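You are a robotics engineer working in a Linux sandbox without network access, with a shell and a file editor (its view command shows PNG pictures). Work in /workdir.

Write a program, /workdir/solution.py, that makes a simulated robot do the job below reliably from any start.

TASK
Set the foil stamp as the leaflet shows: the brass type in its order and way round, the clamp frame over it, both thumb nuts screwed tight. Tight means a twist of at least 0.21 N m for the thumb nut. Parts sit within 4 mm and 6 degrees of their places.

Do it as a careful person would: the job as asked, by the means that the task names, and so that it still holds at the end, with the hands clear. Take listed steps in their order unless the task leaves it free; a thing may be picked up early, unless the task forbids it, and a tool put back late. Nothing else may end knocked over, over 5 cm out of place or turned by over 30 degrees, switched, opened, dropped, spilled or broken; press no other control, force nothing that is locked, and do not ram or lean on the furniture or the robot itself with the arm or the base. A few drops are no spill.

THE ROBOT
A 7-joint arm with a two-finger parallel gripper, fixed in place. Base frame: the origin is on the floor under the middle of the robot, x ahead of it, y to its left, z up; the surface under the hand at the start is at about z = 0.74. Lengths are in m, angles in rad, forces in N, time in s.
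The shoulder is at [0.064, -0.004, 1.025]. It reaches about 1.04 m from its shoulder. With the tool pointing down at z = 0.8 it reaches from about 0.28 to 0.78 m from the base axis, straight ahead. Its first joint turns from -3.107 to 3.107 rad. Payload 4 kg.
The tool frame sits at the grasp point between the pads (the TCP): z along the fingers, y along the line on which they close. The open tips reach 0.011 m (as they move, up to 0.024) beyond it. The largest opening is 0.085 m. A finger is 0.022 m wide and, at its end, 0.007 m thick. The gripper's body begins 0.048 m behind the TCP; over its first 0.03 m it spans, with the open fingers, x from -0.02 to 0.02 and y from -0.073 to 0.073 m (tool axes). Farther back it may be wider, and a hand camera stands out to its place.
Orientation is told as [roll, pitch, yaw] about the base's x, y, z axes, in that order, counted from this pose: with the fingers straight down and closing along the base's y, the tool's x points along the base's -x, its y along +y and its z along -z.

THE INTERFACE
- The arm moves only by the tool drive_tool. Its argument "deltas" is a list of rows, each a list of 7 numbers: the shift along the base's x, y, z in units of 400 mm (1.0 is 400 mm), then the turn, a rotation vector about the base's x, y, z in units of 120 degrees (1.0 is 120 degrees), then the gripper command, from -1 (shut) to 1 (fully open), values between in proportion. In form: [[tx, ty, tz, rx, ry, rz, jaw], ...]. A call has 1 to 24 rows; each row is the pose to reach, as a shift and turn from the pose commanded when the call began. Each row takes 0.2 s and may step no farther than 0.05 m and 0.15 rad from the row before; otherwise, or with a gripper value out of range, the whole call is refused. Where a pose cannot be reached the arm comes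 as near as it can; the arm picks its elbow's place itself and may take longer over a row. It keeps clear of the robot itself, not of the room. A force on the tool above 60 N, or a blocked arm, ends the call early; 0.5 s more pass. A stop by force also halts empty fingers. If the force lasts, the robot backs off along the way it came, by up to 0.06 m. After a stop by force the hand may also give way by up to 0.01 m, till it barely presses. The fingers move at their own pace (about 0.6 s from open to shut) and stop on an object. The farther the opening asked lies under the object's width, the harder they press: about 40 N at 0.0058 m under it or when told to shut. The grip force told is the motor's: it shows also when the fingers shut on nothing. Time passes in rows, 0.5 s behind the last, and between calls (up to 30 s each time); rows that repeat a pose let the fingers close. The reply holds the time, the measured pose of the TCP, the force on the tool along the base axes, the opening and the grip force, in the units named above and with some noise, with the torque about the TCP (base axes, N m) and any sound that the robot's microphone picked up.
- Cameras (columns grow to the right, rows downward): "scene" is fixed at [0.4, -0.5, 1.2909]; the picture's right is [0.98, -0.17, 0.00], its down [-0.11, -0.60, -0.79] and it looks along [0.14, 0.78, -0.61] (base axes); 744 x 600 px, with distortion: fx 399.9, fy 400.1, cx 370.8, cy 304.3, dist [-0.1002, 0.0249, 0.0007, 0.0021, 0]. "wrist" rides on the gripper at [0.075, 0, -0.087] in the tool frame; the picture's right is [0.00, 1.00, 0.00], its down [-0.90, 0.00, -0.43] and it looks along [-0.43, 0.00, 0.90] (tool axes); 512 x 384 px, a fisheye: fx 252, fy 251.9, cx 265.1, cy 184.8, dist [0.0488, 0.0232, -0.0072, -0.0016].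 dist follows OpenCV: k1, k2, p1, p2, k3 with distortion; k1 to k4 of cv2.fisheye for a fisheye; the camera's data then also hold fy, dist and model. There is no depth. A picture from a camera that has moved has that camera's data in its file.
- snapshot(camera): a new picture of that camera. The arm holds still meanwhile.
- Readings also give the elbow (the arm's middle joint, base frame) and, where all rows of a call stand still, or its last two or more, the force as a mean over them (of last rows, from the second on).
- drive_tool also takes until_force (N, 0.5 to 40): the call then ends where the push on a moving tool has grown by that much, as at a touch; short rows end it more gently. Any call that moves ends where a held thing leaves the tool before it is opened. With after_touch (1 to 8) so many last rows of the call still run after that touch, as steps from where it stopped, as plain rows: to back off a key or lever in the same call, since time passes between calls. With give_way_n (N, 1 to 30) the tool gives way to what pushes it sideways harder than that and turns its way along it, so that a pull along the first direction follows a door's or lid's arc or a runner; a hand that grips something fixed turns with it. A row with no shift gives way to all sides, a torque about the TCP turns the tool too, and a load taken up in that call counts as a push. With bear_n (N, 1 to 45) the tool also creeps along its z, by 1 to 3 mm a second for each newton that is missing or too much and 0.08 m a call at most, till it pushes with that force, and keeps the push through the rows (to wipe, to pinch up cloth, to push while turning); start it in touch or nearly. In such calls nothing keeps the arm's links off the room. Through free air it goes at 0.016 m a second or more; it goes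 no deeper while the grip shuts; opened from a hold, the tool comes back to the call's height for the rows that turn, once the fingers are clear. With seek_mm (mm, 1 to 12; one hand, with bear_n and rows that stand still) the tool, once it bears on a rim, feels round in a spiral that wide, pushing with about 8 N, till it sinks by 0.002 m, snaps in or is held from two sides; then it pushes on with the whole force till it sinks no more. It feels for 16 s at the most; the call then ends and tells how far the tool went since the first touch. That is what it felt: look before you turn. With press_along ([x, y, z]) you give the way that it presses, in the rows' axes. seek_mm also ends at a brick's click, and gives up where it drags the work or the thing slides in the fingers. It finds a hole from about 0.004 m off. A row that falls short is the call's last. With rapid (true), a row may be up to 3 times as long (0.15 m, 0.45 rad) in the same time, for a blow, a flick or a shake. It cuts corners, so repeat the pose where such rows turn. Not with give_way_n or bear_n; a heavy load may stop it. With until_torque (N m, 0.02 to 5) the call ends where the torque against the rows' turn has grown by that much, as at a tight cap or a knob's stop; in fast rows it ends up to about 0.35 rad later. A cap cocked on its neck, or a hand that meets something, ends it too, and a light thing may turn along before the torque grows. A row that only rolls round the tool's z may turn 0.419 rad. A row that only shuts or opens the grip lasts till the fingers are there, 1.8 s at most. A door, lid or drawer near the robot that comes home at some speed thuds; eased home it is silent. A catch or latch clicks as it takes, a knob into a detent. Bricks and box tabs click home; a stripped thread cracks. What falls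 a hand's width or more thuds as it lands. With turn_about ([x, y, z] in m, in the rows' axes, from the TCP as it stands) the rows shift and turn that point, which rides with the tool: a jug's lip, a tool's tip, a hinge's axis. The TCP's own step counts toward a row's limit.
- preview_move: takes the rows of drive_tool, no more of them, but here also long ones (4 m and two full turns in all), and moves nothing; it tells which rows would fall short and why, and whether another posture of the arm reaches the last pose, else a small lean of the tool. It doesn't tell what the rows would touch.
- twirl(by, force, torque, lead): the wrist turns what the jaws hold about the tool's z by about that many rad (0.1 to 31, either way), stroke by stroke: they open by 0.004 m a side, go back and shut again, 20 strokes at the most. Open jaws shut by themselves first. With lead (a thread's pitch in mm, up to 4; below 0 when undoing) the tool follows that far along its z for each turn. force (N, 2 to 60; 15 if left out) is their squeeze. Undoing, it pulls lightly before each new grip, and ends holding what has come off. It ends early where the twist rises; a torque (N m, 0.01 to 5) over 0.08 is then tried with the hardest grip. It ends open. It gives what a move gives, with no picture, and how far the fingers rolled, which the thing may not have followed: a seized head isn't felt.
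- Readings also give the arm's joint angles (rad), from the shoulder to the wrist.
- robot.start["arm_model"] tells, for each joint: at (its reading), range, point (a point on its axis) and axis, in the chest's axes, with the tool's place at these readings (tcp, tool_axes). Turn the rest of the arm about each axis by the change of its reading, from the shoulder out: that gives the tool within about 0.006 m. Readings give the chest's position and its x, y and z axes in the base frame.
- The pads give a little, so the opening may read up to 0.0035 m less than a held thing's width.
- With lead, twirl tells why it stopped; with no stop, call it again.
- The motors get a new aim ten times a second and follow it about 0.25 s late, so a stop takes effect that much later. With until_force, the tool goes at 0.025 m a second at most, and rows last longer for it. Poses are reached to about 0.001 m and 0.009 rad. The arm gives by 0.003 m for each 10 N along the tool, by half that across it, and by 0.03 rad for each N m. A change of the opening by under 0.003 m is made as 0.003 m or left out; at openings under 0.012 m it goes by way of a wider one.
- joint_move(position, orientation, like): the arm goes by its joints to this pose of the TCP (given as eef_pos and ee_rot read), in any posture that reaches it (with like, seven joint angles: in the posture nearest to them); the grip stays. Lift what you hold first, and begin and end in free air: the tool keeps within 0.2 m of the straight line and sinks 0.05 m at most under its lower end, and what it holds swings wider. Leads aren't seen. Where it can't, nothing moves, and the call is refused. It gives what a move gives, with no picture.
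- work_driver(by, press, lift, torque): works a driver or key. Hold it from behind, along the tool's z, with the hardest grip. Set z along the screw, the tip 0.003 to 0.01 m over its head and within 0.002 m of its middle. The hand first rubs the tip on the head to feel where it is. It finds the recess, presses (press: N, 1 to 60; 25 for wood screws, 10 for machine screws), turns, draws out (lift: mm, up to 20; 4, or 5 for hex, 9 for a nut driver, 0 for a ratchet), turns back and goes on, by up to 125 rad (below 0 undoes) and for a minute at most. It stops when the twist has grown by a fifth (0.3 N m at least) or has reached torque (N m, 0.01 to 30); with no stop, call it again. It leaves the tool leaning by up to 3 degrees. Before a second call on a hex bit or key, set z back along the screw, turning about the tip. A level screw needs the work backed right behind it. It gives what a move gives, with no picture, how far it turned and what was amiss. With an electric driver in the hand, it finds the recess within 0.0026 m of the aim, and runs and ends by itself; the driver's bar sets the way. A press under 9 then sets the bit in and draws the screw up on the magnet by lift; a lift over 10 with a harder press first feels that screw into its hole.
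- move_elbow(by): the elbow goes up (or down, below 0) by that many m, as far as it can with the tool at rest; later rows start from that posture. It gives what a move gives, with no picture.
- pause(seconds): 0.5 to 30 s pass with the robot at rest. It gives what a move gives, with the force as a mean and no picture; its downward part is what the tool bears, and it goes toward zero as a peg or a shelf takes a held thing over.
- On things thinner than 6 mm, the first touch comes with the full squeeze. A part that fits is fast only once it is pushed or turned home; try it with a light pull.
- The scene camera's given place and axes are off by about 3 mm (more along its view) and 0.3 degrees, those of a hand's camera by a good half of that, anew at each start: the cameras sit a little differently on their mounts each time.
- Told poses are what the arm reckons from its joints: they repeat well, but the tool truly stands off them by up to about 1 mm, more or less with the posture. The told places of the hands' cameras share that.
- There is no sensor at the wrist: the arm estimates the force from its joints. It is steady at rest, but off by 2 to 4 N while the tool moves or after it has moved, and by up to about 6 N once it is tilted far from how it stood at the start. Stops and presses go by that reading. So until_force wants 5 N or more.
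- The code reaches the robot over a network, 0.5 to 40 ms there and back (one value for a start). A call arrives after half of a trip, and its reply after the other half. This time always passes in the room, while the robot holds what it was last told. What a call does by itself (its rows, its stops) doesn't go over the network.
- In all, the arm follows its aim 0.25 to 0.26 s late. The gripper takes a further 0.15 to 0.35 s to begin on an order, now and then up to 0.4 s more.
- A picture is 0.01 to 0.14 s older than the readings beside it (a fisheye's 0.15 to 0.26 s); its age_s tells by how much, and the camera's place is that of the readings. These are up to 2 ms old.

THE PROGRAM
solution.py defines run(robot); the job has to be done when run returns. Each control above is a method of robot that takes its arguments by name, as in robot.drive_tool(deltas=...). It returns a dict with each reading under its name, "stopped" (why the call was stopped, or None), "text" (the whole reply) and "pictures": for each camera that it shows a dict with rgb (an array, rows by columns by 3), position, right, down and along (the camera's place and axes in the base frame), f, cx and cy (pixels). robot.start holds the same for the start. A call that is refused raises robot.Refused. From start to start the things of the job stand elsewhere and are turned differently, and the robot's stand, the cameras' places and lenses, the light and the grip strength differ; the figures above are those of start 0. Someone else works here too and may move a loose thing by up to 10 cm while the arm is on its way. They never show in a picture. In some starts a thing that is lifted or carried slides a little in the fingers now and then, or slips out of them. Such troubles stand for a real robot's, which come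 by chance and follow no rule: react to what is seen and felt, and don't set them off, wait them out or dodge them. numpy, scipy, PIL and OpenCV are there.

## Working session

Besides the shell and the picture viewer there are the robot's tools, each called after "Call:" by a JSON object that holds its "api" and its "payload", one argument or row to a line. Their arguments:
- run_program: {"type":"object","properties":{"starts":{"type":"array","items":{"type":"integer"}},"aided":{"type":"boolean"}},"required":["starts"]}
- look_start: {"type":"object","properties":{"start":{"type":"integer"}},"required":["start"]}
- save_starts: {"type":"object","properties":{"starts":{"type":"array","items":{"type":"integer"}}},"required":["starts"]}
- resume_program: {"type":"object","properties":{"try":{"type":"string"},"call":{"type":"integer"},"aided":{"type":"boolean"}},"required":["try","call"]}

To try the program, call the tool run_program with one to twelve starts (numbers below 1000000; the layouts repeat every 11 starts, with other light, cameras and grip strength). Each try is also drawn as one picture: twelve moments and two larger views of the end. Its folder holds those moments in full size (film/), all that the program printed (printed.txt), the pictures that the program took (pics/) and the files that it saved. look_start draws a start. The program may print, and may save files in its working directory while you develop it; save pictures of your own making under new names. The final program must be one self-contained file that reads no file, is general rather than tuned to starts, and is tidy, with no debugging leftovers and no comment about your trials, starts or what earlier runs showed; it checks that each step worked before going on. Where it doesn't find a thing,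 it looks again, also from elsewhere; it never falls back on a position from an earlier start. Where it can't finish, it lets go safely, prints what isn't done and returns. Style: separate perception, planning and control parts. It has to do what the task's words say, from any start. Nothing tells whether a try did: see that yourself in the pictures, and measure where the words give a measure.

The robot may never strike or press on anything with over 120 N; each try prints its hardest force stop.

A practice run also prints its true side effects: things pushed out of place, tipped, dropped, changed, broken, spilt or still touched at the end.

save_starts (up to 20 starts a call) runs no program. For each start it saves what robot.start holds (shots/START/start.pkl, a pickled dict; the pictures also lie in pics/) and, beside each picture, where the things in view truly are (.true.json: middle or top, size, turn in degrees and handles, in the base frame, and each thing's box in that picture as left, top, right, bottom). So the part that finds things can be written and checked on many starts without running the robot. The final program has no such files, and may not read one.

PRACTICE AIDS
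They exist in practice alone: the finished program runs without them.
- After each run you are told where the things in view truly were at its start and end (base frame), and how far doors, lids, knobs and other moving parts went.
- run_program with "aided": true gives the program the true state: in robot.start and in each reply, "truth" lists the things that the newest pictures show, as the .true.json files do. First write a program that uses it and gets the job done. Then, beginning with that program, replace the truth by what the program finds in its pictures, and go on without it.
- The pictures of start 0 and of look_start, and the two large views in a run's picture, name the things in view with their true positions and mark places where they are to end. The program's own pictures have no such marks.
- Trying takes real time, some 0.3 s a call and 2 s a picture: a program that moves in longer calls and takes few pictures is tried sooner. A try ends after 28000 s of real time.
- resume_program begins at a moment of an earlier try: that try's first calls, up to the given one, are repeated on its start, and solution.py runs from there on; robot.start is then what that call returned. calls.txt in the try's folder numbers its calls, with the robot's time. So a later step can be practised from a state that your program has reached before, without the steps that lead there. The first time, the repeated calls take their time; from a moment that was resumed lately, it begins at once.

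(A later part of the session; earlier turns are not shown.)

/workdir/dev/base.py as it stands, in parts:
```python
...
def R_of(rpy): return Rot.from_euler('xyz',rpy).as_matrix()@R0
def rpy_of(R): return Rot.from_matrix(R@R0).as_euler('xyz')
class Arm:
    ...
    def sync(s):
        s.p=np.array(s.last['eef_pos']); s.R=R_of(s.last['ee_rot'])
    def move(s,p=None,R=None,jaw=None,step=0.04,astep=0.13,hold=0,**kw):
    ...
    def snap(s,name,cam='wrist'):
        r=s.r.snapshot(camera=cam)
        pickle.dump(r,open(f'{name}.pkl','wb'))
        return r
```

View /tmp/a.png

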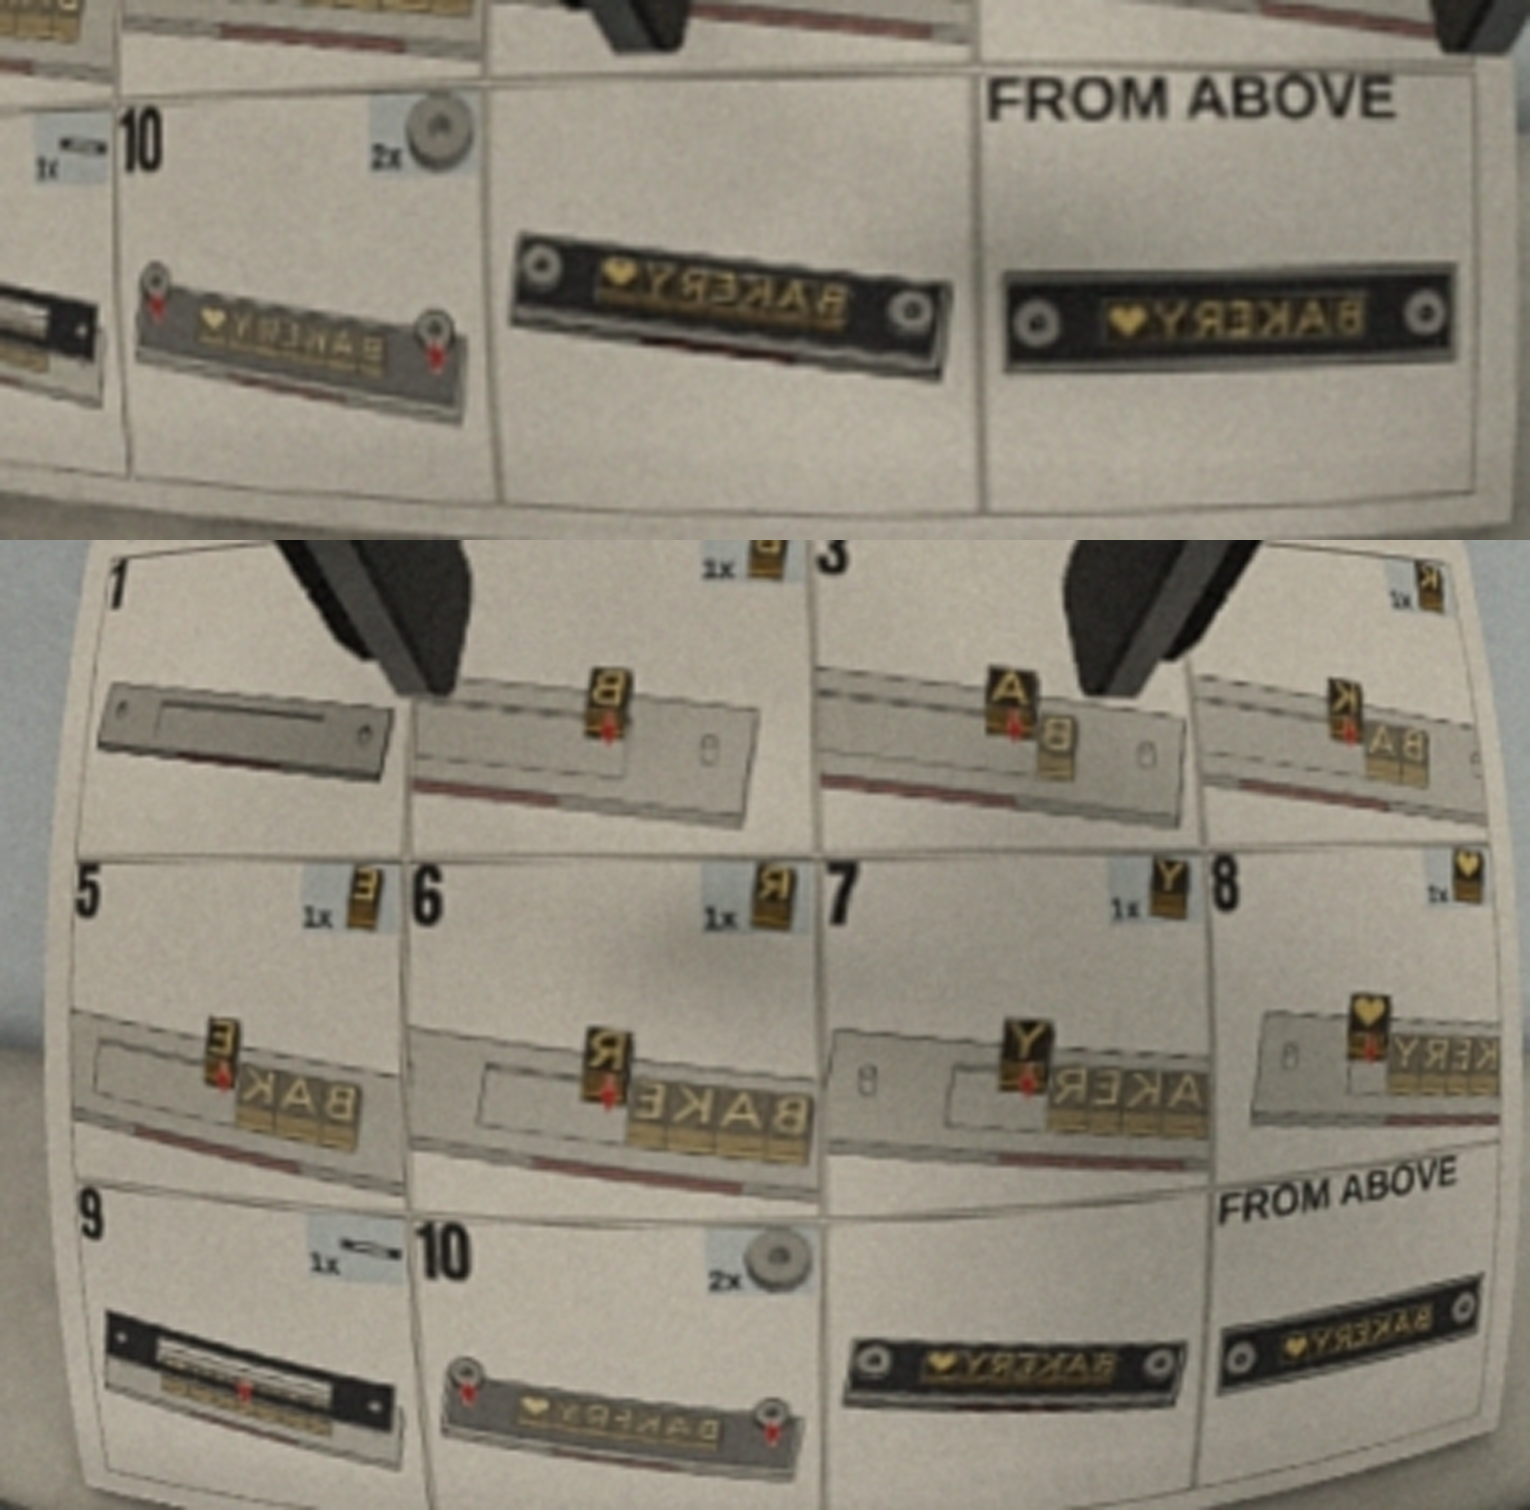

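View /tmp/b.png

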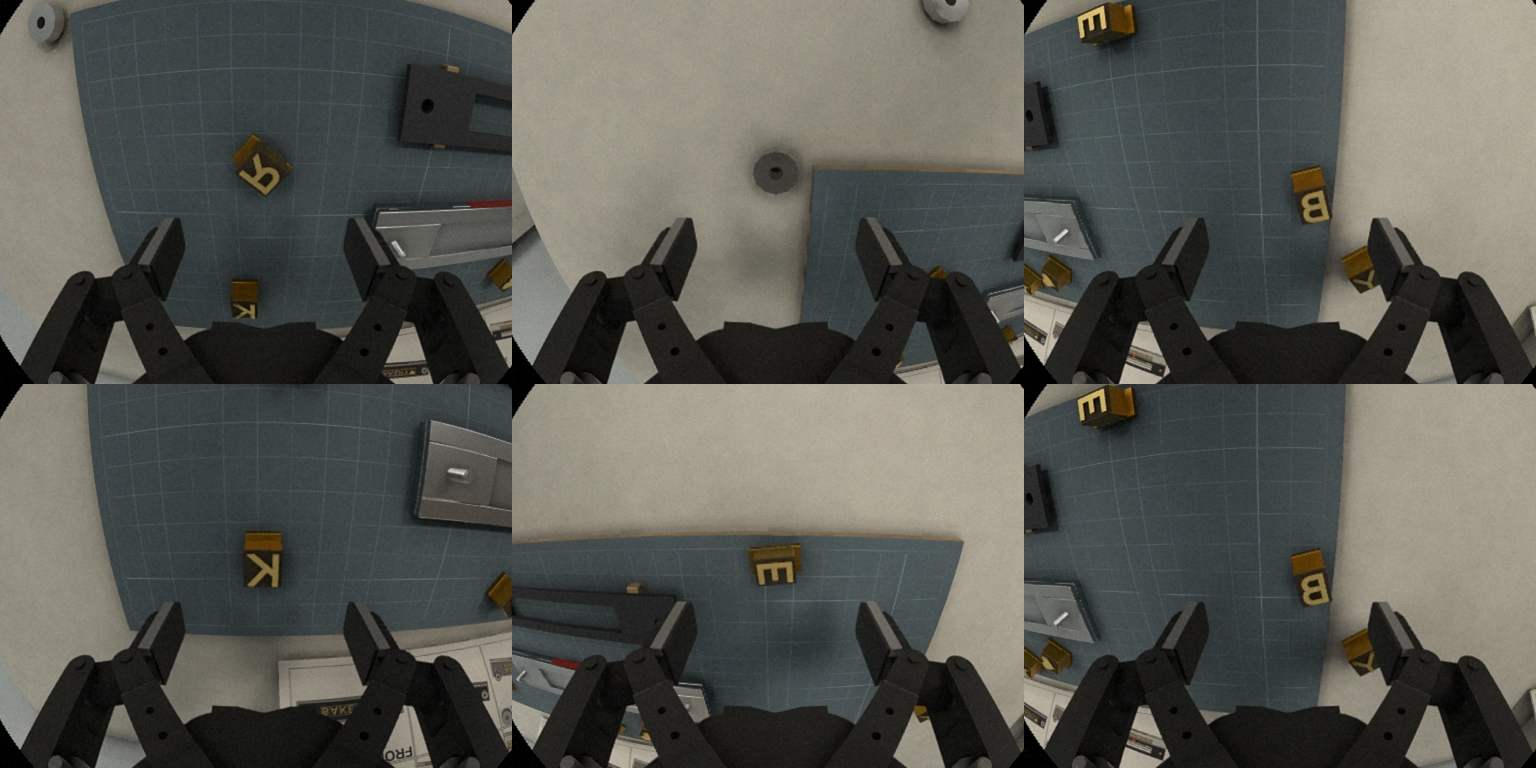

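```bash
cd /workdir; cat >> dev/base.py <<'EOF'
from scipy.optimize import least_squares
class Kin:
    def __init__(s,start):
        m=start['arm_model']; s.q0=np.array(m['at']); s.P=np.array(m['point']); s.A=np.array(m['axis']); s.A/=np.linalg.norm(s.A,axis=1)[:,None]
        s.tcp=np.array(m['tcp']); s.T=np.array(m['tool_axes']).T; s.rng=np.array(m['range']); s.c=np.array(start['chest position'])
    def fk(s,q):
        R=np.eye(3); t=np.zeros(3)
        for i in range(7):
            Ri=Rot.from_rotvec(s.A[i]*(q[i]-s.q0[i])).as_matrix()
            t=t+R@(s.P[i]-Ri@s.P[i]); R=R@Ri
        return R@s.tcp+t+s.c, R@s.T
    def ik(s,p,R,q0=None):
        az=np.arctan2(p[1],p[0]-0.06); yaw=np.arctan2(R[1,1],R[0,1])-np.pi/2
        if q0 is None: q0=np.array([az,0.7,0,1.2,0,1.2,np.clip((np.pi/2+az-yaw+np.pi)%(2*np.pi)-np.pi,-3,3)])
        def f(q):
            pp,RR=s.fk(q); return np.r_[pp-p,0.3*Rot.from_matrix(RR@R.T).as_rotvec(),0.003*q[2]]
        r=least_squares(f,q0,bounds=(s.rng[:,0],s.rng[:,1])); return r.x,np.linalg.norm(r.fun[:6])
def jm(a,k,p,R):
    q,e=k.ik(np.array(p),R)
    a.last=a.r.joint_move(position=[float(x) for x in p],orientation=[float(x) for x in rpy_of(R)],like=[float(x) for x in q]); a.sync()
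    print('jm',q.round(2),round(e,4),a.last['joint angles'],a.last['eef_pos'],a.last['ee_rot'],a.last['time'])
CAM=np.array([0.075,0,-0.087])
def look(target,yaw,pitch,dist):
    R=Rot.from_euler('z',yaw).as_matrix()@R_of([0,pitch,0])
    al=R@np.array([-0.43,0,0.903])
    return np.array(target)-al*dist-R@CAM,R
EOF
cat dev/base.py > solution.py; cat >> solution.py <<'EOF'
def run(robot):
    a=Arm(robot); k=Kin(robot.start)
    jm(a,k,[0.55,0,0.95],R_of([0,0,0]))
    def go(p,R,name):
        up=max(a.p[2],p[2],0.84)
        a.move([a.p[0],a.p[1],up]); a.move([p[0],p[1],up],R); r=a.move(p,R,hold=1)
        print(name,np.round(p,4),r['eef_pos'],r['ee_rot'],r['joint angles'],r["joints allow a turn about the tool's z of"],r['force'],r['time']); a.sync(); a.snap(name)
    n=0
    for yaw in (0,np.pi/2,np.pi):
        for y in (-0.09,0.0,0.09):
            go(*look([0.642,y,0.756],yaw,0.0,0.15),f'h{n}'); n+=1
    go(*look([0.642,0,0.756],np.pi*1.35,0.0,0.15),f'h{n}'); n+=1
    go(*look([0.6,0,0.756],np.pi*0.7,0.0,0.2),f'h{n}'); n+=1
    n=0
    for yaw in (np.pi/2,0):
        for y in (-0.09,0.0,0.09):
            go(*look([0.537,y,0.756],yaw,0.0,0.15),f'f{n}'); n+=1
    go(*look([0.642,0.1,0.756],0,-0.6,0.16),f's0')
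    go(*look([0.642,-0.1,0.756],0,-0.6,0.16),f's1')
    go(*look([0.642,-0.1,0.756],np.pi/2,-0.6,0.16),f's2')
    for t in robot.start['truth']:
        if t['name'].startswith('brass'):
            c=np.array(t['centre'])+[0,0,0.012]; nm=t['name'].split()[1]
            az=np.arctan2(c[1],c[0]-0.06)
            go(*look(c,az,0.0,0.125),f't_{nm}0')
            go(*look(c,az+1.2,-0.1,0.13),f't_{nm}1')
            if nm in 're':
                go(*look(c,az+0.3,0.3,0.125),f't_{nm}2')
                yy=np.radians(t['yaw'])%np.pi
                go(*look(c,yy,-0.55,0.14),f't_{nm}3')
                go(*look(c,(yy+np.pi/2+0.5)%np.pi-0.5,-0.55,0.14),f't_{nm}4')
    c=[0.361,-0.273,0.752]
    go(*look(c,0,0,0.125),'n0'); go(*look(c,1.5,0,0.125),'n1'); go(*look(c,1.5,-0.5,0.135),'n2')
    a.move([0.5,0,0.9],R_of([0,0,1.57]))
    for j in (1,0.5,0.0,-0.2,-0.4,-0.6,-1):
        r=a.move(jaw=j,hold=4); print(j,r['finger_gap'],r['grasp_force']); a.snap(f'g{j}')
EOF
```

```text
(no output)
```

Call:
{"api": "run_program", "payload": {
  "starts": [8],
  "aided": true
}}

```text
start 8: the program ran to its end; ended at 218 s after 188 calls; force stops 0; side effects: none; picture: runs/004_start8/film.png
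truly, at the start (base frame, m): brass heart type middle [0.708, 0.058, 0.76], turned 147.0 degrees; brass y type middle [0.676, 0.383, 0.752], turned 125.0 degrees; brass r type middle [0.58, -0.222, 0.76], turned -40.0 degrees; brass e type middle [0.488, 0.207, 0.76], turned -174.0 degrees; brass k type middle [0.704, -0.237, 0.76], turned 89.0 degrees; brass a type middle [0.735, -0.017, 0.76], turned 145.0 degrees; brass b type middle [0.602, 0.334, 0.76], turned 106.0 degrees; clamp frame middle [0.537, 0.0, 0.758], turned -90.0 degrees; thumb nut middle [0.474, -0.374, 0.746], turned -28.0 degrees; thumb nut middle [0.361, -0.273, 0.746], turned -57.0 degrees; type holder middle [0.642, 0.0, 0.763], turned -90.0 degrees; type work board middle [0.622, 0.0, 0.748], turned -90.0 degrees; foil stamp leaflet middle [0.891, -0.01, 0.873], turned -88.0 degrees
truly, at the end (base frame, m): brass heart type middle [0.743, 0.106, 0.76], turned 147.0 degrees; brass y type middle [0.676, 0.383, 0.752], turned 125.0 degrees; brass r type middle [0.58, -0.222, 0.76], turned -40.0 degrees; brass e type middle [0.488, 0.207, 0.76], turned -174.0 degrees; brass k type middle [0.704, -0.237, 0.76], turned 89.0 degrees; brass a type middle [0.735, -0.017, 0.76], turned 145.0 degrees; brass b type middle [0.602, 0.334, 0.76], turned 106.0 degrees; clamp frame middle [0.537, 0.0, 0.758], turned -90.0 degrees; thumb nut middle [0.474, -0.374, 0.746], turned -28.0 degrees; thumb nut middle [0.361, -0.273, 0.746], turned -57.0 degrees; type work board middle [0.622, 0.0, 0.748], turned -90.0 degrees; type holder middle [0.642, 0.0, 0.763], turned -90.0 degrees; foil stamp leaflet middle [0.891, -0.01, 0.873], turned -88.0 degrees
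2.094, -5.411] [0.3, 0.1, -1.3] 134.8
t_e0 [0.5071 0.2163 0.7979] [0.5067, 0.2165, 0.7982] [-0.002, 0.004, 0.452] [0.686, 0.754, 0.377, 1.663, -0.358, 0.796, -2.838] [0.698, -6.283] [0.3, -1.0, -0.7] 139.8
t_e1 [0.4867 0.2229 0.8041] [0.4867, 0.2224, 0.8044] [0.003, -0.101, 1.649] [0.419, 0.686, 0.003, 1.747, -0.155, 0.686, -1.787] [2.094, -5.934] [-1.0, 0.7, -3.0] 144.1
t_e2 [0.5084 0.2261 0.7904] [0.5084, 0.2264, 0.7901] [0.0, 0.3, 0.756] [0.686, 0.951, 0.349, 1.286, -0.201, 1.234, -2.728] [0.873, -6.283] [-1.1, -2.6, -0.2] 148.1
t_e3 [0.4801 0.2062 0.8133] [0.48, 0.206, 0.8132] [0.002, -0.55, 0.101] [0.691, 0.576, 0.087, 2.272, -0.862, -0.288, -2.775] [0.698, -6.283] [1.6, 0.5, -1.0] 152.5
t_e4 [0.4888 0.1991 0.8133] [0.4883, 0.1996, 0.8128] [-0.002, -0.552, 1.677] [-0.454, 0.939, -0.874, 1.831, 0.216, 0.572, -1.798] [2.269, -5.76] [0.4, -1.0, -1.2] 157.2
t_k0 [ 0.7239 -0.2443  0.7979] [0.7241, -0.2447, 0.7989] [0.007, 0.002, -0.351] [-0.283, 1.244, 0.354, 0.504, -0.346, 1.424, -3.039] [0.0, -6.283] [0.6, -0.1, 0.1] 164.0
t_k1 [ 0.7146 -0.225   0.8041] [0.7144, -0.2244, 0.8036] [-0.004, -0.101, 0.845] [-0.33, 1.124, 0.14, 0.756, -0.232, 1.237, -1.834] [1.396, -5.236] [1.4, -1.6, -0.6] 169.4
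t_a0 [ 0.7562 -0.0175  0.7979] [0.7561, -0.0182, 0.7979] [-0.001, 0.004, -0.024] [0.066, 1.201, 0.36, 0.616, -0.34, 1.363, -3.023] [0.0, -6.283] [0.4, 1.0, -1.5] 174.9
t_a1 [ 0.7412 -0.0023  0.8041] [0.7413, -0.0022, 0.8042] [0.002, -0.103, 1.169] [-0.019, 1.093, 0.087, 0.822, -0.187, 1.201, -1.848] [1.396, -5.411] [2.5, -1.5, -1.3] 179.3
t_b0 [0.6201 0.3451 0.7979] [0.6205, 0.3453, 0.7987] [-0.003, -0.001, 0.557] [0.656, 1.068, 0.279, 0.911, -0.26, 1.189, -3.005] [0.175, -6.283] [1.3, -0.5, -1.9] 183.8
t_b1 [0.5991 0.3497 0.8041] [0.5992, 0.3494, 0.8032] [0.002, -0.098, 1.75] [0.527, 0.993, -0.003, 1.051, -0.101, 1.068, -1.873] [1.571, -5.411] [-1.4, -0.5, -1.1] 188.2
n0 [ 0.3822 -0.273   0.7779] [0.3819, -0.273, 0.7785] [0.003, 0.002, -0.002] [-0.435, 0.686, 0.396, 1.941, -0.449, 0.604, -2.018] [1.745, -6.283] [1.1, -0.1, -1.3] 193.9
n1 [ 0.3625 -0.2518  0.7779] [0.3624, -0.2511, 0.7774] [0.0, 0.0, 1.503] [-0.653, 0.627, 0.061, 2.032, -0.075, 0.485, -0.871] [3.142, -5.061] [0.5, -0.5, 0.1] 199.0
n2 [ 0.3609 -0.2749  0.7908] [0.3614, -0.2749, 0.7915] [-0.004, -0.506, 1.501] [-1.031, 0.848, -0.094, 1.607, -0.276, 1.103, -0.51] [3.142, -4.712] [2.6, -1.5, 0.3] 202.7
1 0.0851 0.0
0.5 0.0638 0.0
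0.0 0.0422 0.1
-0.2 0.0338 0.1
-0.4 0.0251 0.1
-0.6 0.0171 0.2
-1 0.0 18.2
```

```bash
cd /workdir/runs/004_start8; cut -c1-200 printed.txt | head -36; cat > /workdir/dev/vis.py <<'EOF'
import numpy as np, cv2, pickle
def load(f,cam='wrist'):
    r=pickle.load(open(f,'rb')); return r['pictures'][cam]
def axes(c):
    M=np.array([c['right'],c['down'],c['along']],float); u,s,v=np.linalg.svd(M); return u@v
def project(c,P):
    X=(np.asarray(P,float)-c['position'])@axes(c).T
    k=c['dist']
    if c['model']=='fisheye':
        r=np.hypot(X[...,0],X[...,1])+1e-12; t=np.arctan2(r,X[...,2]); t2=t*t
        s=t*(1+t2*(k[0]+t2*(k[1]+t2*(k[2]+t2*k[3]))))/r
        x,y=X[...,0]*s,X[...,1]*s
    else:
        a,b=X[...,0]/X[...,2],X[...,1]/X[...,2]; r2=a*a+b*b; g=1+r2*(k[0]+r2*(k[1]+r2*k[4]))
        x=a*g+2*k[2]*a*b+k[3]*(r2+2*a*a); y=b*g+k[2]*(r2+2*b*b)+2*k[3]*a*b
    return np.stack([c['f']*x+c['cx'],c['fy']*y+c['cy']],-1)
def rect(c,o,u,v,hw,hh,res):
    a=np.arange(-hw,hw+1e-9,res); b=np.arange(hh,-hh-1e-9,-res)
    P=np.asarray(o)+a[None,:,None]*np.asarray(u)+b[:,None,None]*np.asarray(v)
    uv=project(c,P).astype(np.float32)
    return cv2.remap(c['rgb'],uv[...,0],uv[...,1],cv2.INTER_CUBIC)
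def save(f,im): cv2.imwrite(f,np.ascontiguousarray(im[...,::-1]))
def grid(ims,n):
    ims=list(ims)
    while len(ims)%n: ims.append(np.zeros_like(ims[0]))
    return np.vstack([np.hstack(ims[i:i+n]) for i in range(0,len(ims),n)])
def gam(im,g=0.6): return (255*(im/255.)**g).astype(np.uint8)
EOF
PYTHONPATH=/workdir/dev python3 -c "
from vis import *
ims=[]
for n in ['t_e0','t_e1','t_e2','t_e3','t_e4','t_r0','t_r1','t_r2','t_r3','t_r4','n0','n1','n2','t_heart0','t_y0']:
    c=load(n+'.pkl'); ims.append(gam(cv2.resize(c['rgb'][135:235,215:315],None,fx=3,fy=3,interpolation=cv2.INTER_CUBIC),0.7))
save('/tmp/a.png',grid(ims,5))
save('/tmp/b.png',grid([load(n+'.pkl')['rgb'] for n in ['h3','h4','h7','s0','s2','f0']],3))
"
```

```text
jm [-0.13  0.52 -0.19  1.49  0.11  1.14  3.05] 0.0 [-0.148, 0.525, -0.23, 1.489, 0.127, 1.145, 3.035] [0.5497, -0.0002, 0.9505] [0.0, 0.002, -0.002] 17.2
h0 [ 0.6525 -0.09    0.8044] [0.6524, -0.0894, 0.8034] [-0.002, 0.0, 0.0] [-0.415, 0.997, -0.569, 1.204, 0.538, 1.087, 2.953] [6.283, -0.349] [0.1, -0.8, 1.1] 20.7
h1 [0.6525 0.     0.8044] [0.6531, -0.0006, 0.8046] [0.0, 0.002, 0.002] [-0.271, 0.983, -0.567, 1.23, 0.532, 1.075, 2.8] [6.283, -0.524] [0.6, -1.7, -1.8] 23.5
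h2 [0.6525 0.09   0.8044] [0.6524, 0.0896, 0.8046] [0.004, -0.006, 0.0] [-0.117, 0.99, -0.564, 1.211, 0.529, 1.077, 2.658] [6.283, -0.524] [1.3, -0.3, -0.9] 27.0
h3 [ 0.642  -0.0795  0.8044] [0.648, 0.0157, 0.8055] [0.0, -0.002, 0.684] [-0.473, 1.501, -1.709, 1.244, 1.548, 1.723, 3.047] [6.109, 0.0] [0.8, -0.2, -0.7] 31.6
h4 [0.642  0.0105 0.8044] [0.6474, 0.0153, 0.8045] [0.0, -0.002, 0.693] [-0.469, 1.531, -1.759, 1.25, 1.593, 1.761, 3.053] [6.109, 0.0] [2.6, -1.4, -1.5] 34.1
h5 [0.642  0.1005 0.8044] [0.6476, 0.0159, 0.8033] [0.0, -0.002, 0.693] [-0.473, 1.506, -1.714, 1.25, 1.555, 1.724, 3.053] [6.109, 0.0] [0.1, -0.2, -1.6] 37.2
h6 [ 0.6315 -0.09    0.8044] [0.647, 0.0154, 0.8041] [0.0, -0.002, 0.693] [-0.476, 1.494, -1.693, 1.251, 1.536, 1.71, 3.054] [6.109, 0.0] [1.0, 0.4, 0.6] 39.5
h7 [0.6315 0.     0.8044] [0.6468, 0.0147, 0.8046] [0.0, -0.002, 0.693] [-0.476, 1.51, -1.721, 1.251, 1.559, 1.731, 3.053] [6.109, 0.0] [0.3, 0.0, -0.3] 41.9
h8 [0.6315 0.09   0.8044] [0.6463, 0.0138, 0.8043] [0.0, -0.002, 0.693] [-0.48, 1.504, -1.714, 1.255, 1.553, 1.724, 3.053] [6.109, 0.0] [1.7, -1.4, -0.5] 44.2
h9 [ 0.6372 -0.0094  0.8044] [0.6368, -0.0091, 0.804] [0.002, -0.002, -2.044] [-0.545, 1.415, -1.564, 1.299, 1.422, 1.606, 0.342] [3.491, -2.618] [1.4, 0.4, -2.1] 50.8
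h10 [ 0.6065 -0.0089  0.8496] [0.6072, -0.0086, 0.8495] [0.0, 0.004, 2.201] [-0.586, 1.218, -1.424, 1.388, 1.201, 1.499, -1.703] [2.793, -4.712] [-0.1, 1.9, -2.2] 56.3
f0 [ 0.537  -0.0795  0.8044] [0.5364, -0.0792, 0.8045] [-0.002, -0.003, 1.565] [-0.827, 1.196, -1.347, 1.676, 1.208, 1.321, -2.337] [2.618, -5.411] [-0.2, 0.6, -1.3] 59.6
f1 [0.537  0.0105 0.8044] [0.5375, 0.0103, 0.8047] [0.0, 0.004, 1.576] [-0.639, 1.176, -1.328, 1.695, 1.196, 1.304, -2.52] [2.443, -5.585] [1.0, 0.0, -1.5] 62.4
f2 [0.537  0.1005 0.8044] [0.5366, 0.1006, 0.8042] [0.0, 0.002, 1.565] [-0.44, 1.171, -1.307, 1.66, 1.18, 1.295, -2.688] [2.094, -5.76] [2.2, 0.5, -0.8] 65.2
f3 [ 0.5475 -0.09    0.8044] [0.5471, -0.09, 0.8044] [0.004, -0.002, 0.003] [-0.229, 0.724, -0.065, 1.655, 0.056, 0.763, -2.998] [1.047, -6.283] [0.7, -0.2, -0.8] 69.9
f4 [0.5475 0.     0.8044] [0.5482, -0.0005, 0.8052] [-0.002, 0.0, 0.002] [0.239, 0.728, 0.382, 1.695, -0.356, 0.789, -2.831] [0.873, -6.283] [0.3, -0.6, -1.5] 72.6
f5 [0.5475 0.09   0.8044] [0.5477, 0.0902, 0.8039] [-0.002, 0.0, 0.002] [0.553, 0.784, 0.604, 1.672, -0.553, 0.862, -2.855] [0.524, -6.283] [-0.2, -0.5, 0.3] 75.4
s0 [0.6147 0.1    0.8069] [0.6148, 0.0998, 0.8065] [0.0, -0.601, 0.002] [0.199, 0.689, -0.075, 2.042, -0.806, -0.257, -2.538] [1.92, -6.283] [-0.5, -0.8, -1.3] 78.7
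s1 [ 0.6147 -0.1     0.8069] [0.6143, -0.0998, 0.8072] [0.004, -0.6, -0.007] [-0.525, 0.73, -0.379, 2.033, -0.421, -0.183, -2.398] [2.443, -6.283] [0.0, 1.3, -0.5] 82.0
s2 [ 0.642  -0.1273  0.8069] [0.6425, -0.127, 0.8071] [-0.004, -0.6, 1.571] [-0.754, 1.246, -0.803, 0.925, 0.194, 1.342, -1.295] [2.094, -4.712] [0.7, -1.0, -1.1] 87.0
t_heart0 [0.7292 0.0599 0.7979] [0.7288, 0.0594, 0.7984] [0.003, 0.0, 0.09] [0.15, 1.103, 0.188, 0.82, -0.182, 1.23, -3.054] [0.0, -6.283] [1.3, -0.9, -2.9] 92.1
t_heart1 [0.7124 0.0733 0.8041] [0.7121, 0.0729, 0.8033] [0.004, -0.101, 1.291] [0.024, 1.031, -0.099, 0.972, -0.01, 1.108, -1.92] [1.396, -5.411] [-0.5, 0.5, -0.1] 96.6
t_y0 [0.694  0.3942 0.7899] [0.6952, 0.3591, 0.7905] [-0.004, -0.014, 0.642] [0.539, 1.353, 0.223, 0.267, -0.218, 1.515, -2.981] [0.0, -6.109] [0.3, -0.2, -1.0] 102.5
t_y1 [0.6731 0.3987 0.7961] [0.6731, 0.3981, 0.7955] [0.004, -0.098, 1.749] [0.552, 1.318, 0.115, 0.337, -0.204, 1.461, -1.897] [1.222, -5.061] [2.5, 0.1, -1.6] 107.7
t_r0 [ 0.5995 -0.2303  0.7979] [0.5993, -0.2301, 0.7979] [0.002, -0.001, -0.398] [-0.113, 0.949, 0.586, 1.302, -0.548, 1.049, -2.763] [0.524, -6.283] [0.1, -0.4, 0.8] 113.8
t_r1 [ 0.5912 -0.2106  0.8041] [0.5921, -0.2107, 0.8049] [-0.002, -0.101, 0.791] [-0.293, 0.843, 0.248, 1.403, -0.358, 0.908, -1.674] [1.745, -5.76] [-0.1, -1.7, -1.8] 118.9
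t_r2 [ 0.6078 -0.2249  0.7904] [0.6075, -0.2252, 0.7906] [0.002, 0.302, -0.1] [-0.182, 1.187, 0.552, 0.777, -0.396, 1.552, -2.688] [0.524, -6.283] [-1.8, 1.2, 0.0] 122.9
t_r3 [ 0.5861 -0.2271  0.8133] [0.585, -0.226, 0.8124] [0.026, -0.537, 2.37] [-0.499, 1.37, -0.18, 0.311, 0.024, 1.983, -0.344] [2.793, -3.491] [1.8, -1.7, -1.9] 130.2
t_r4 [ 0.5749 -0.2281  0.8133] [0.5755, -0.2283, 0.8128] [0.005, -0.555, 0.868] [-0.803, 0.874, -0.157, 1.489, -0.579, 0.88, -1.175] [2.094, -5.411] [0.3, 0.1, -1.3] 134.8
t_e0 [0.5071 0.2163 0.7979] [0.5067, 0.2165, 0.7982] [-0.002, 0.004, 0.452] [0.686, 0.754, 0.377, 1.663, -0.358, 0.796, -2.838] [0.698, -6.283] [0.3, -1.0, -0.7] 139.8
t_e1 [0.4867 0.2229 0.8041] [0.4867, 0.2224, 0.8044] [0.003, -0.101, 1.649] [0.419, 0.686, 0.003, 1.747, -0.155, 0.686, -1.787] [2.094, -5.934] [-1.0, 0.7, -3.0] 144.1
t_e2 [0.5084 0.2261 0.7904] [0.5084, 0.2264, 0.7901] [0.0, 0.3, 0.756] [0.686, 0.951, 0.349, 1.286, -0.201, 1.234, -2.728] [0.873, -6.283] [-1.1, -2.6, -0.2] 148.1
t_e3 [0.4801 0.2062 0.8133] [0.48, 0.206, 0.8132] [0.002, -0.55, 0.101] [0.691, 0.576, 0.087, 2.272, -0.862, -0.288, -2.775] [0.698, -6.283] [1.6, 0.5, -1.0] 152.5
t_e4 [0.4888 0.1991 0.8133] [0.4883, 0.1996, 0.8128] [-0.002, -0.552, 1.677] [-0.454, 0.939, -0.874, 1.831, 0.216, 0.572, -1.798] [2.269, -5.76] [0.4, -1.0, -1.2] 157.2
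t_k0 [ 0.7239 -0.2443  0.7979] [0.7241, -0.2447, 0.7989] [0.007, 0.002, -0.351] [-0.283, 1.244, 0.354, 0.504, -0.346, 1.424, -3.039] [0.0, -6.283] [0.6, -0.1, 0.1] 164.0Traceback (most recent call last):
  File "<string>", line 2, in <module>
    from vis import *
  File "/workdir/dev/vis.py", line 1, in <module>
    import numpy as np, cv2, pickle
ModuleNotFoundError: No module named 'cv2'
```

View /tmp/a.png

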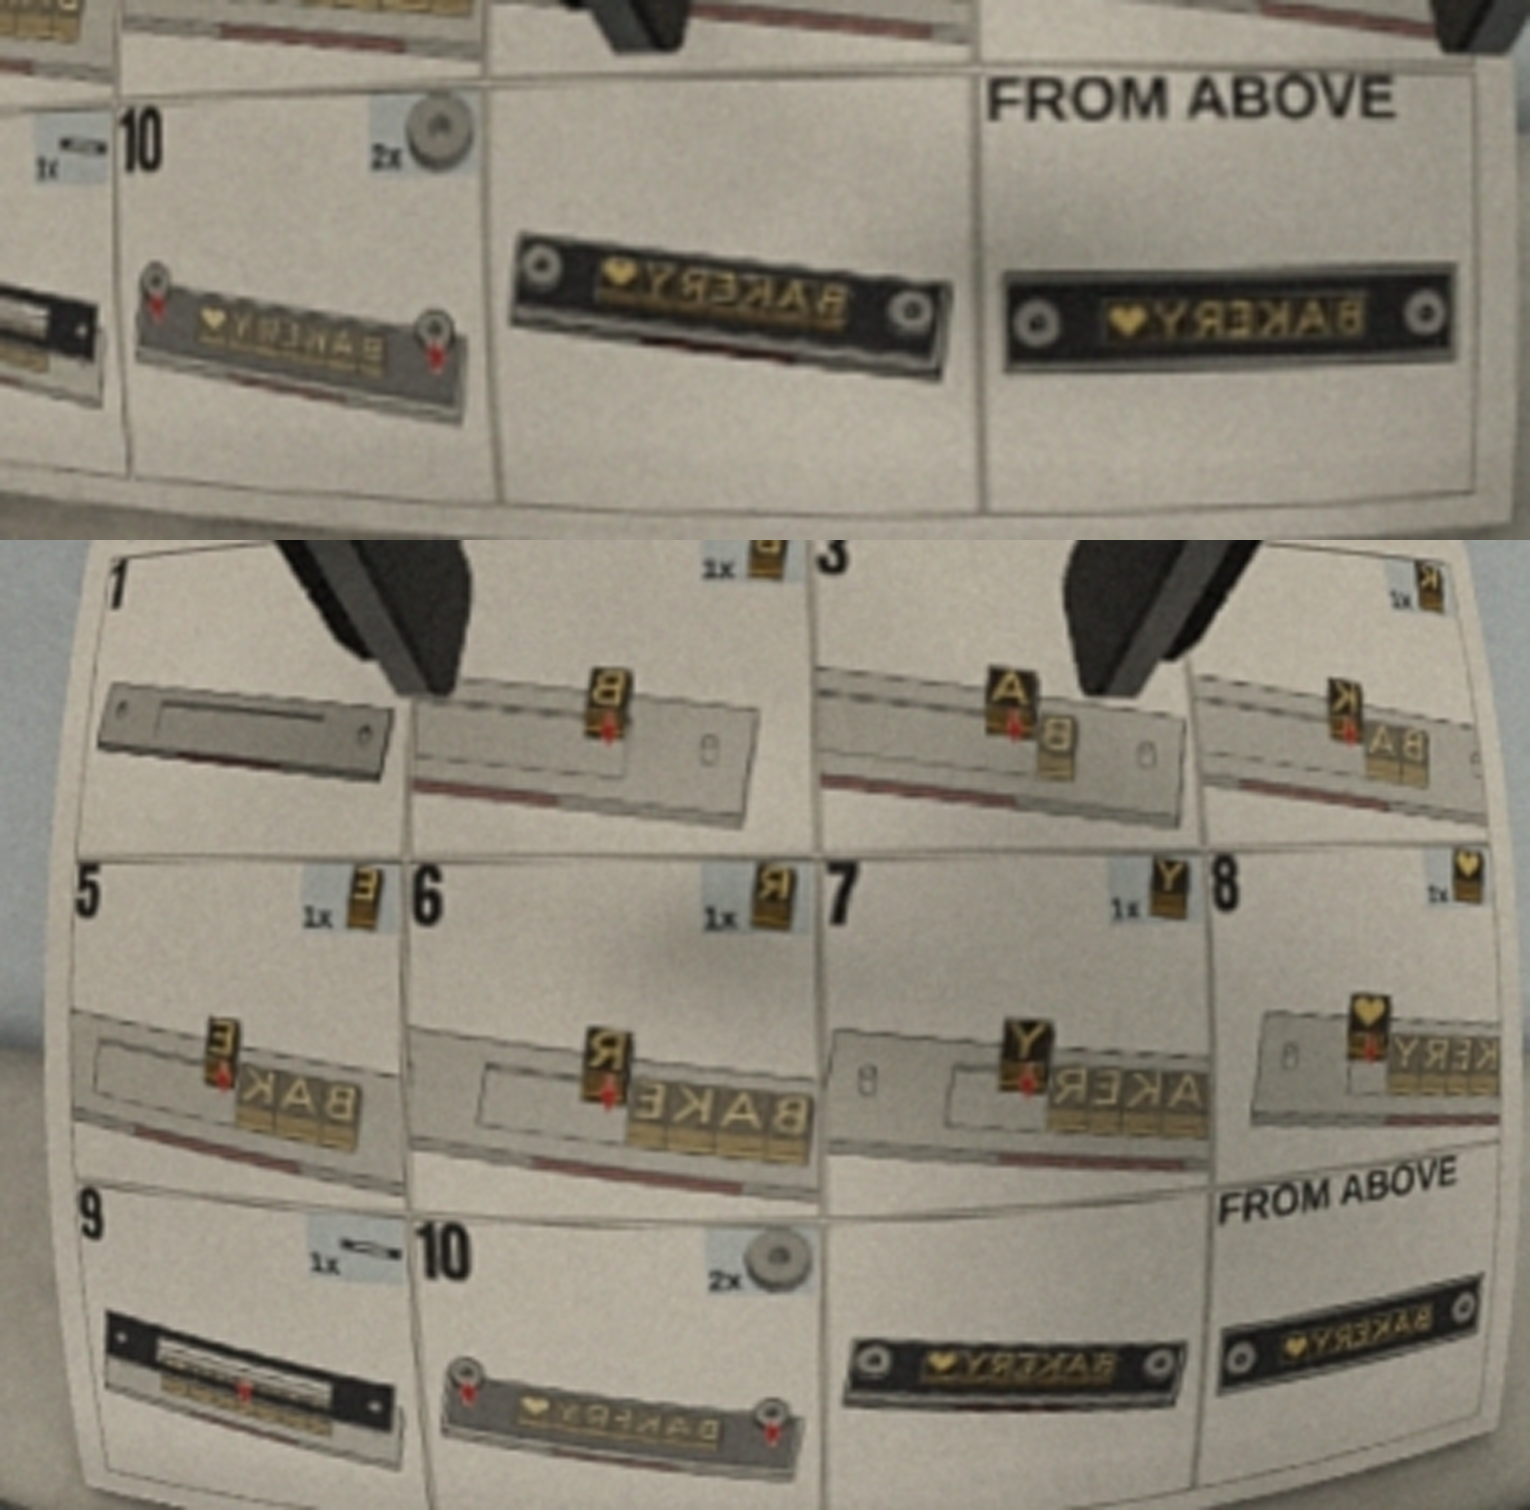

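View /tmp/b.png

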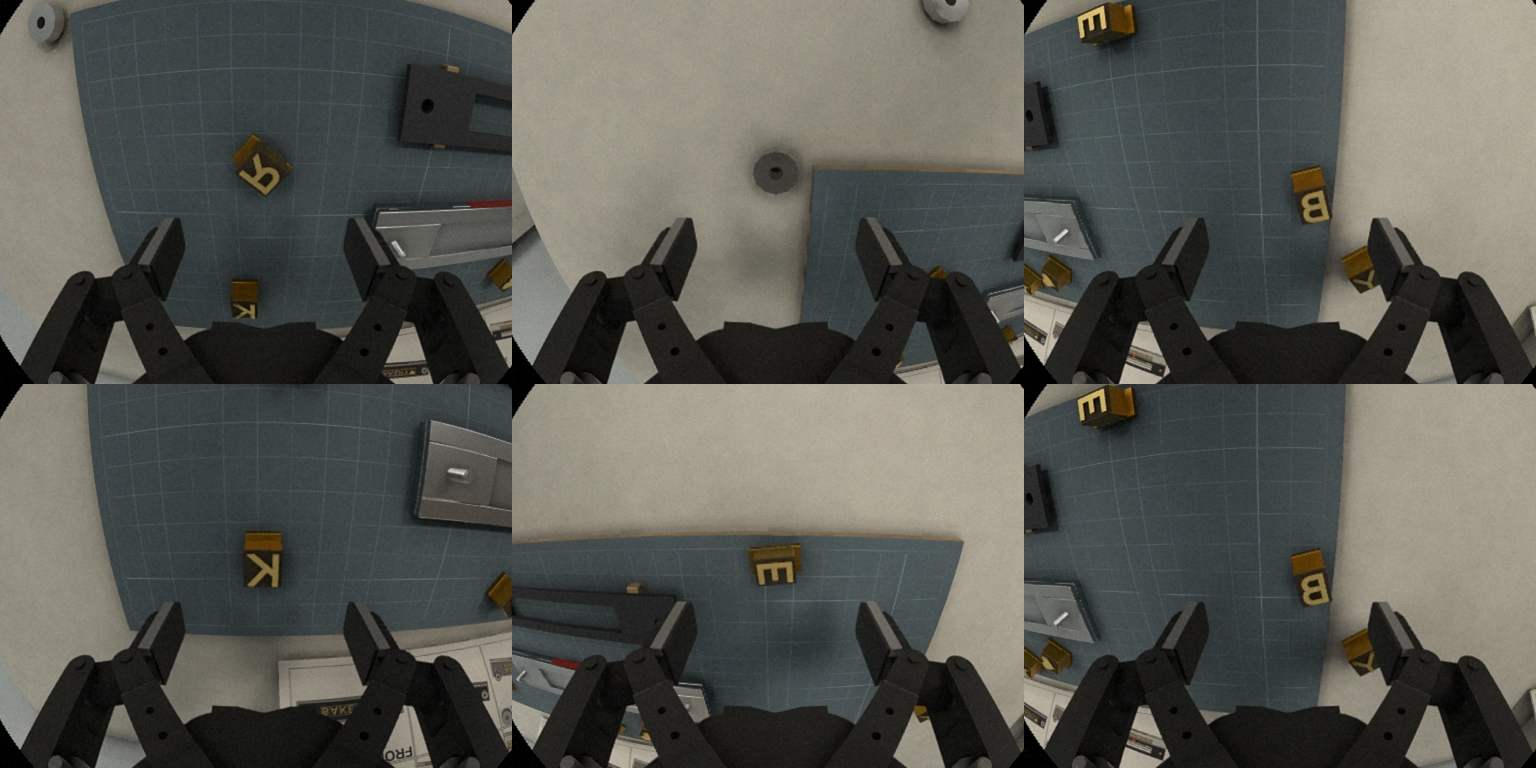

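```bash
cd /workdir/runs/004_start8; echo $PYTHONPATH; cat > /workdir/py <<'EOF'
#!/bin/bash
PYTHONPATH=$PYTHONPATH:/workdir/dev:/workdir exec python3 "$@"
EOF
chmod +x /workdir/py; /workdir/py -c "
from vis import *
ims=[]
for n in ['t_e0','t_e1','t_e2','t_e3','t_e4','t_r0','t_r1','t_r2','t_r3','t_r4','n0','n1','n2','t_heart0','t_y0']:
    c=load(n+'.pkl'); ims.append(gam(cv2.resize(c['rgb'][135:235,215:315],None,fx=3,fy=3,interpolation=cv2.INTER_CUBIC),0.7))
save('/tmp/a1.png',grid(ims,5))
save('/tmp/b1.png',grid([load(n+'.pkl')['rgb'] for n in ['h3','h9','h10','s0','s2','f0']],3))
"
```

```text
(no output)
```

View /tmp/a1.png

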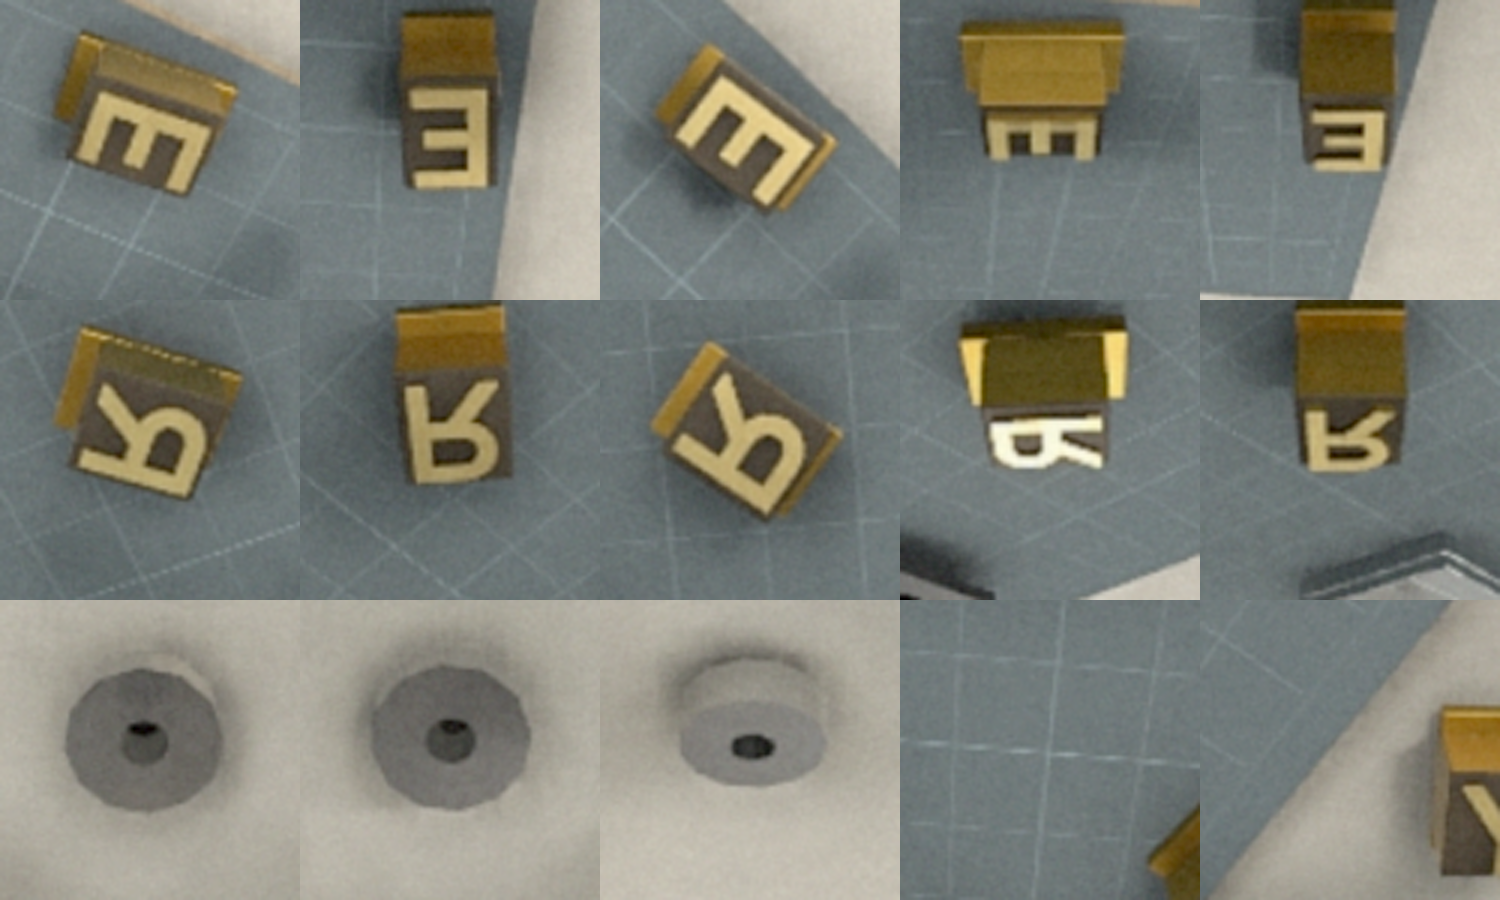

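View /tmp/b1.png

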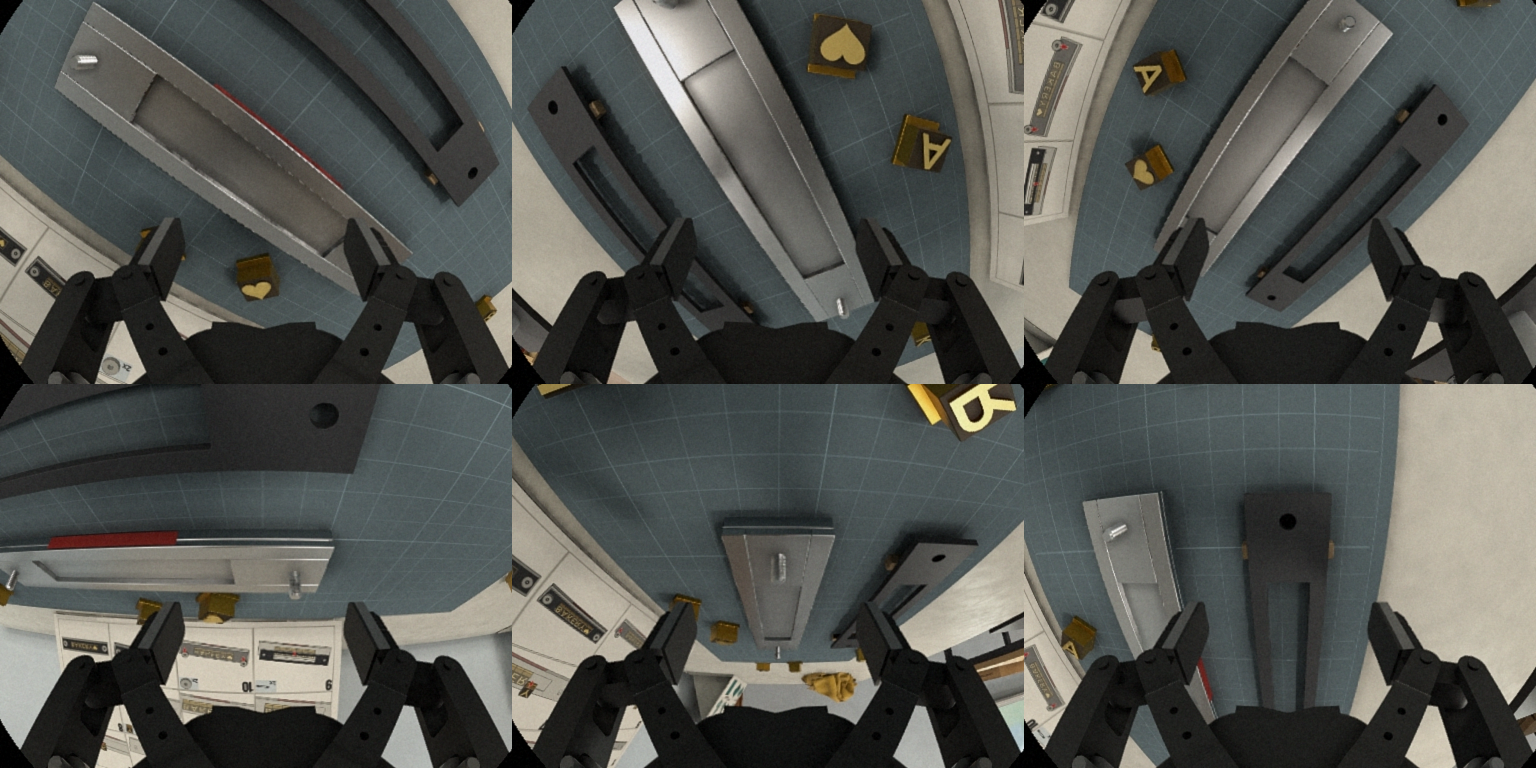

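```bash
cd /workdir/runs/004_start8; /workdir/py -c "
from vis import *
ims=[]
for n in ['h0','h2','h9']:
    c=load(n+'.pkl'); im=gam(rect(c,[0.642,0,0.758],[0,-1,0],[1,0,0],0.15,0.036,0.0002),0.7); ims.append(im)
c=load('f4.pkl'); ims.append(gam(rect(c,[0.537,0,0.761],[0,-1,0],[1,0,0],0.15,0.036,0.0002),0.6))
for im in ims:
    for k in range(0,1501,50): im[:6+6*(k%250==0),k]=(255,0,0)
    for k in range(30,361,50): im[k,:8]=(255,0,0)
save('/tmp/a1.png',grid(ims,1))
"
```

```text
(no output)
```

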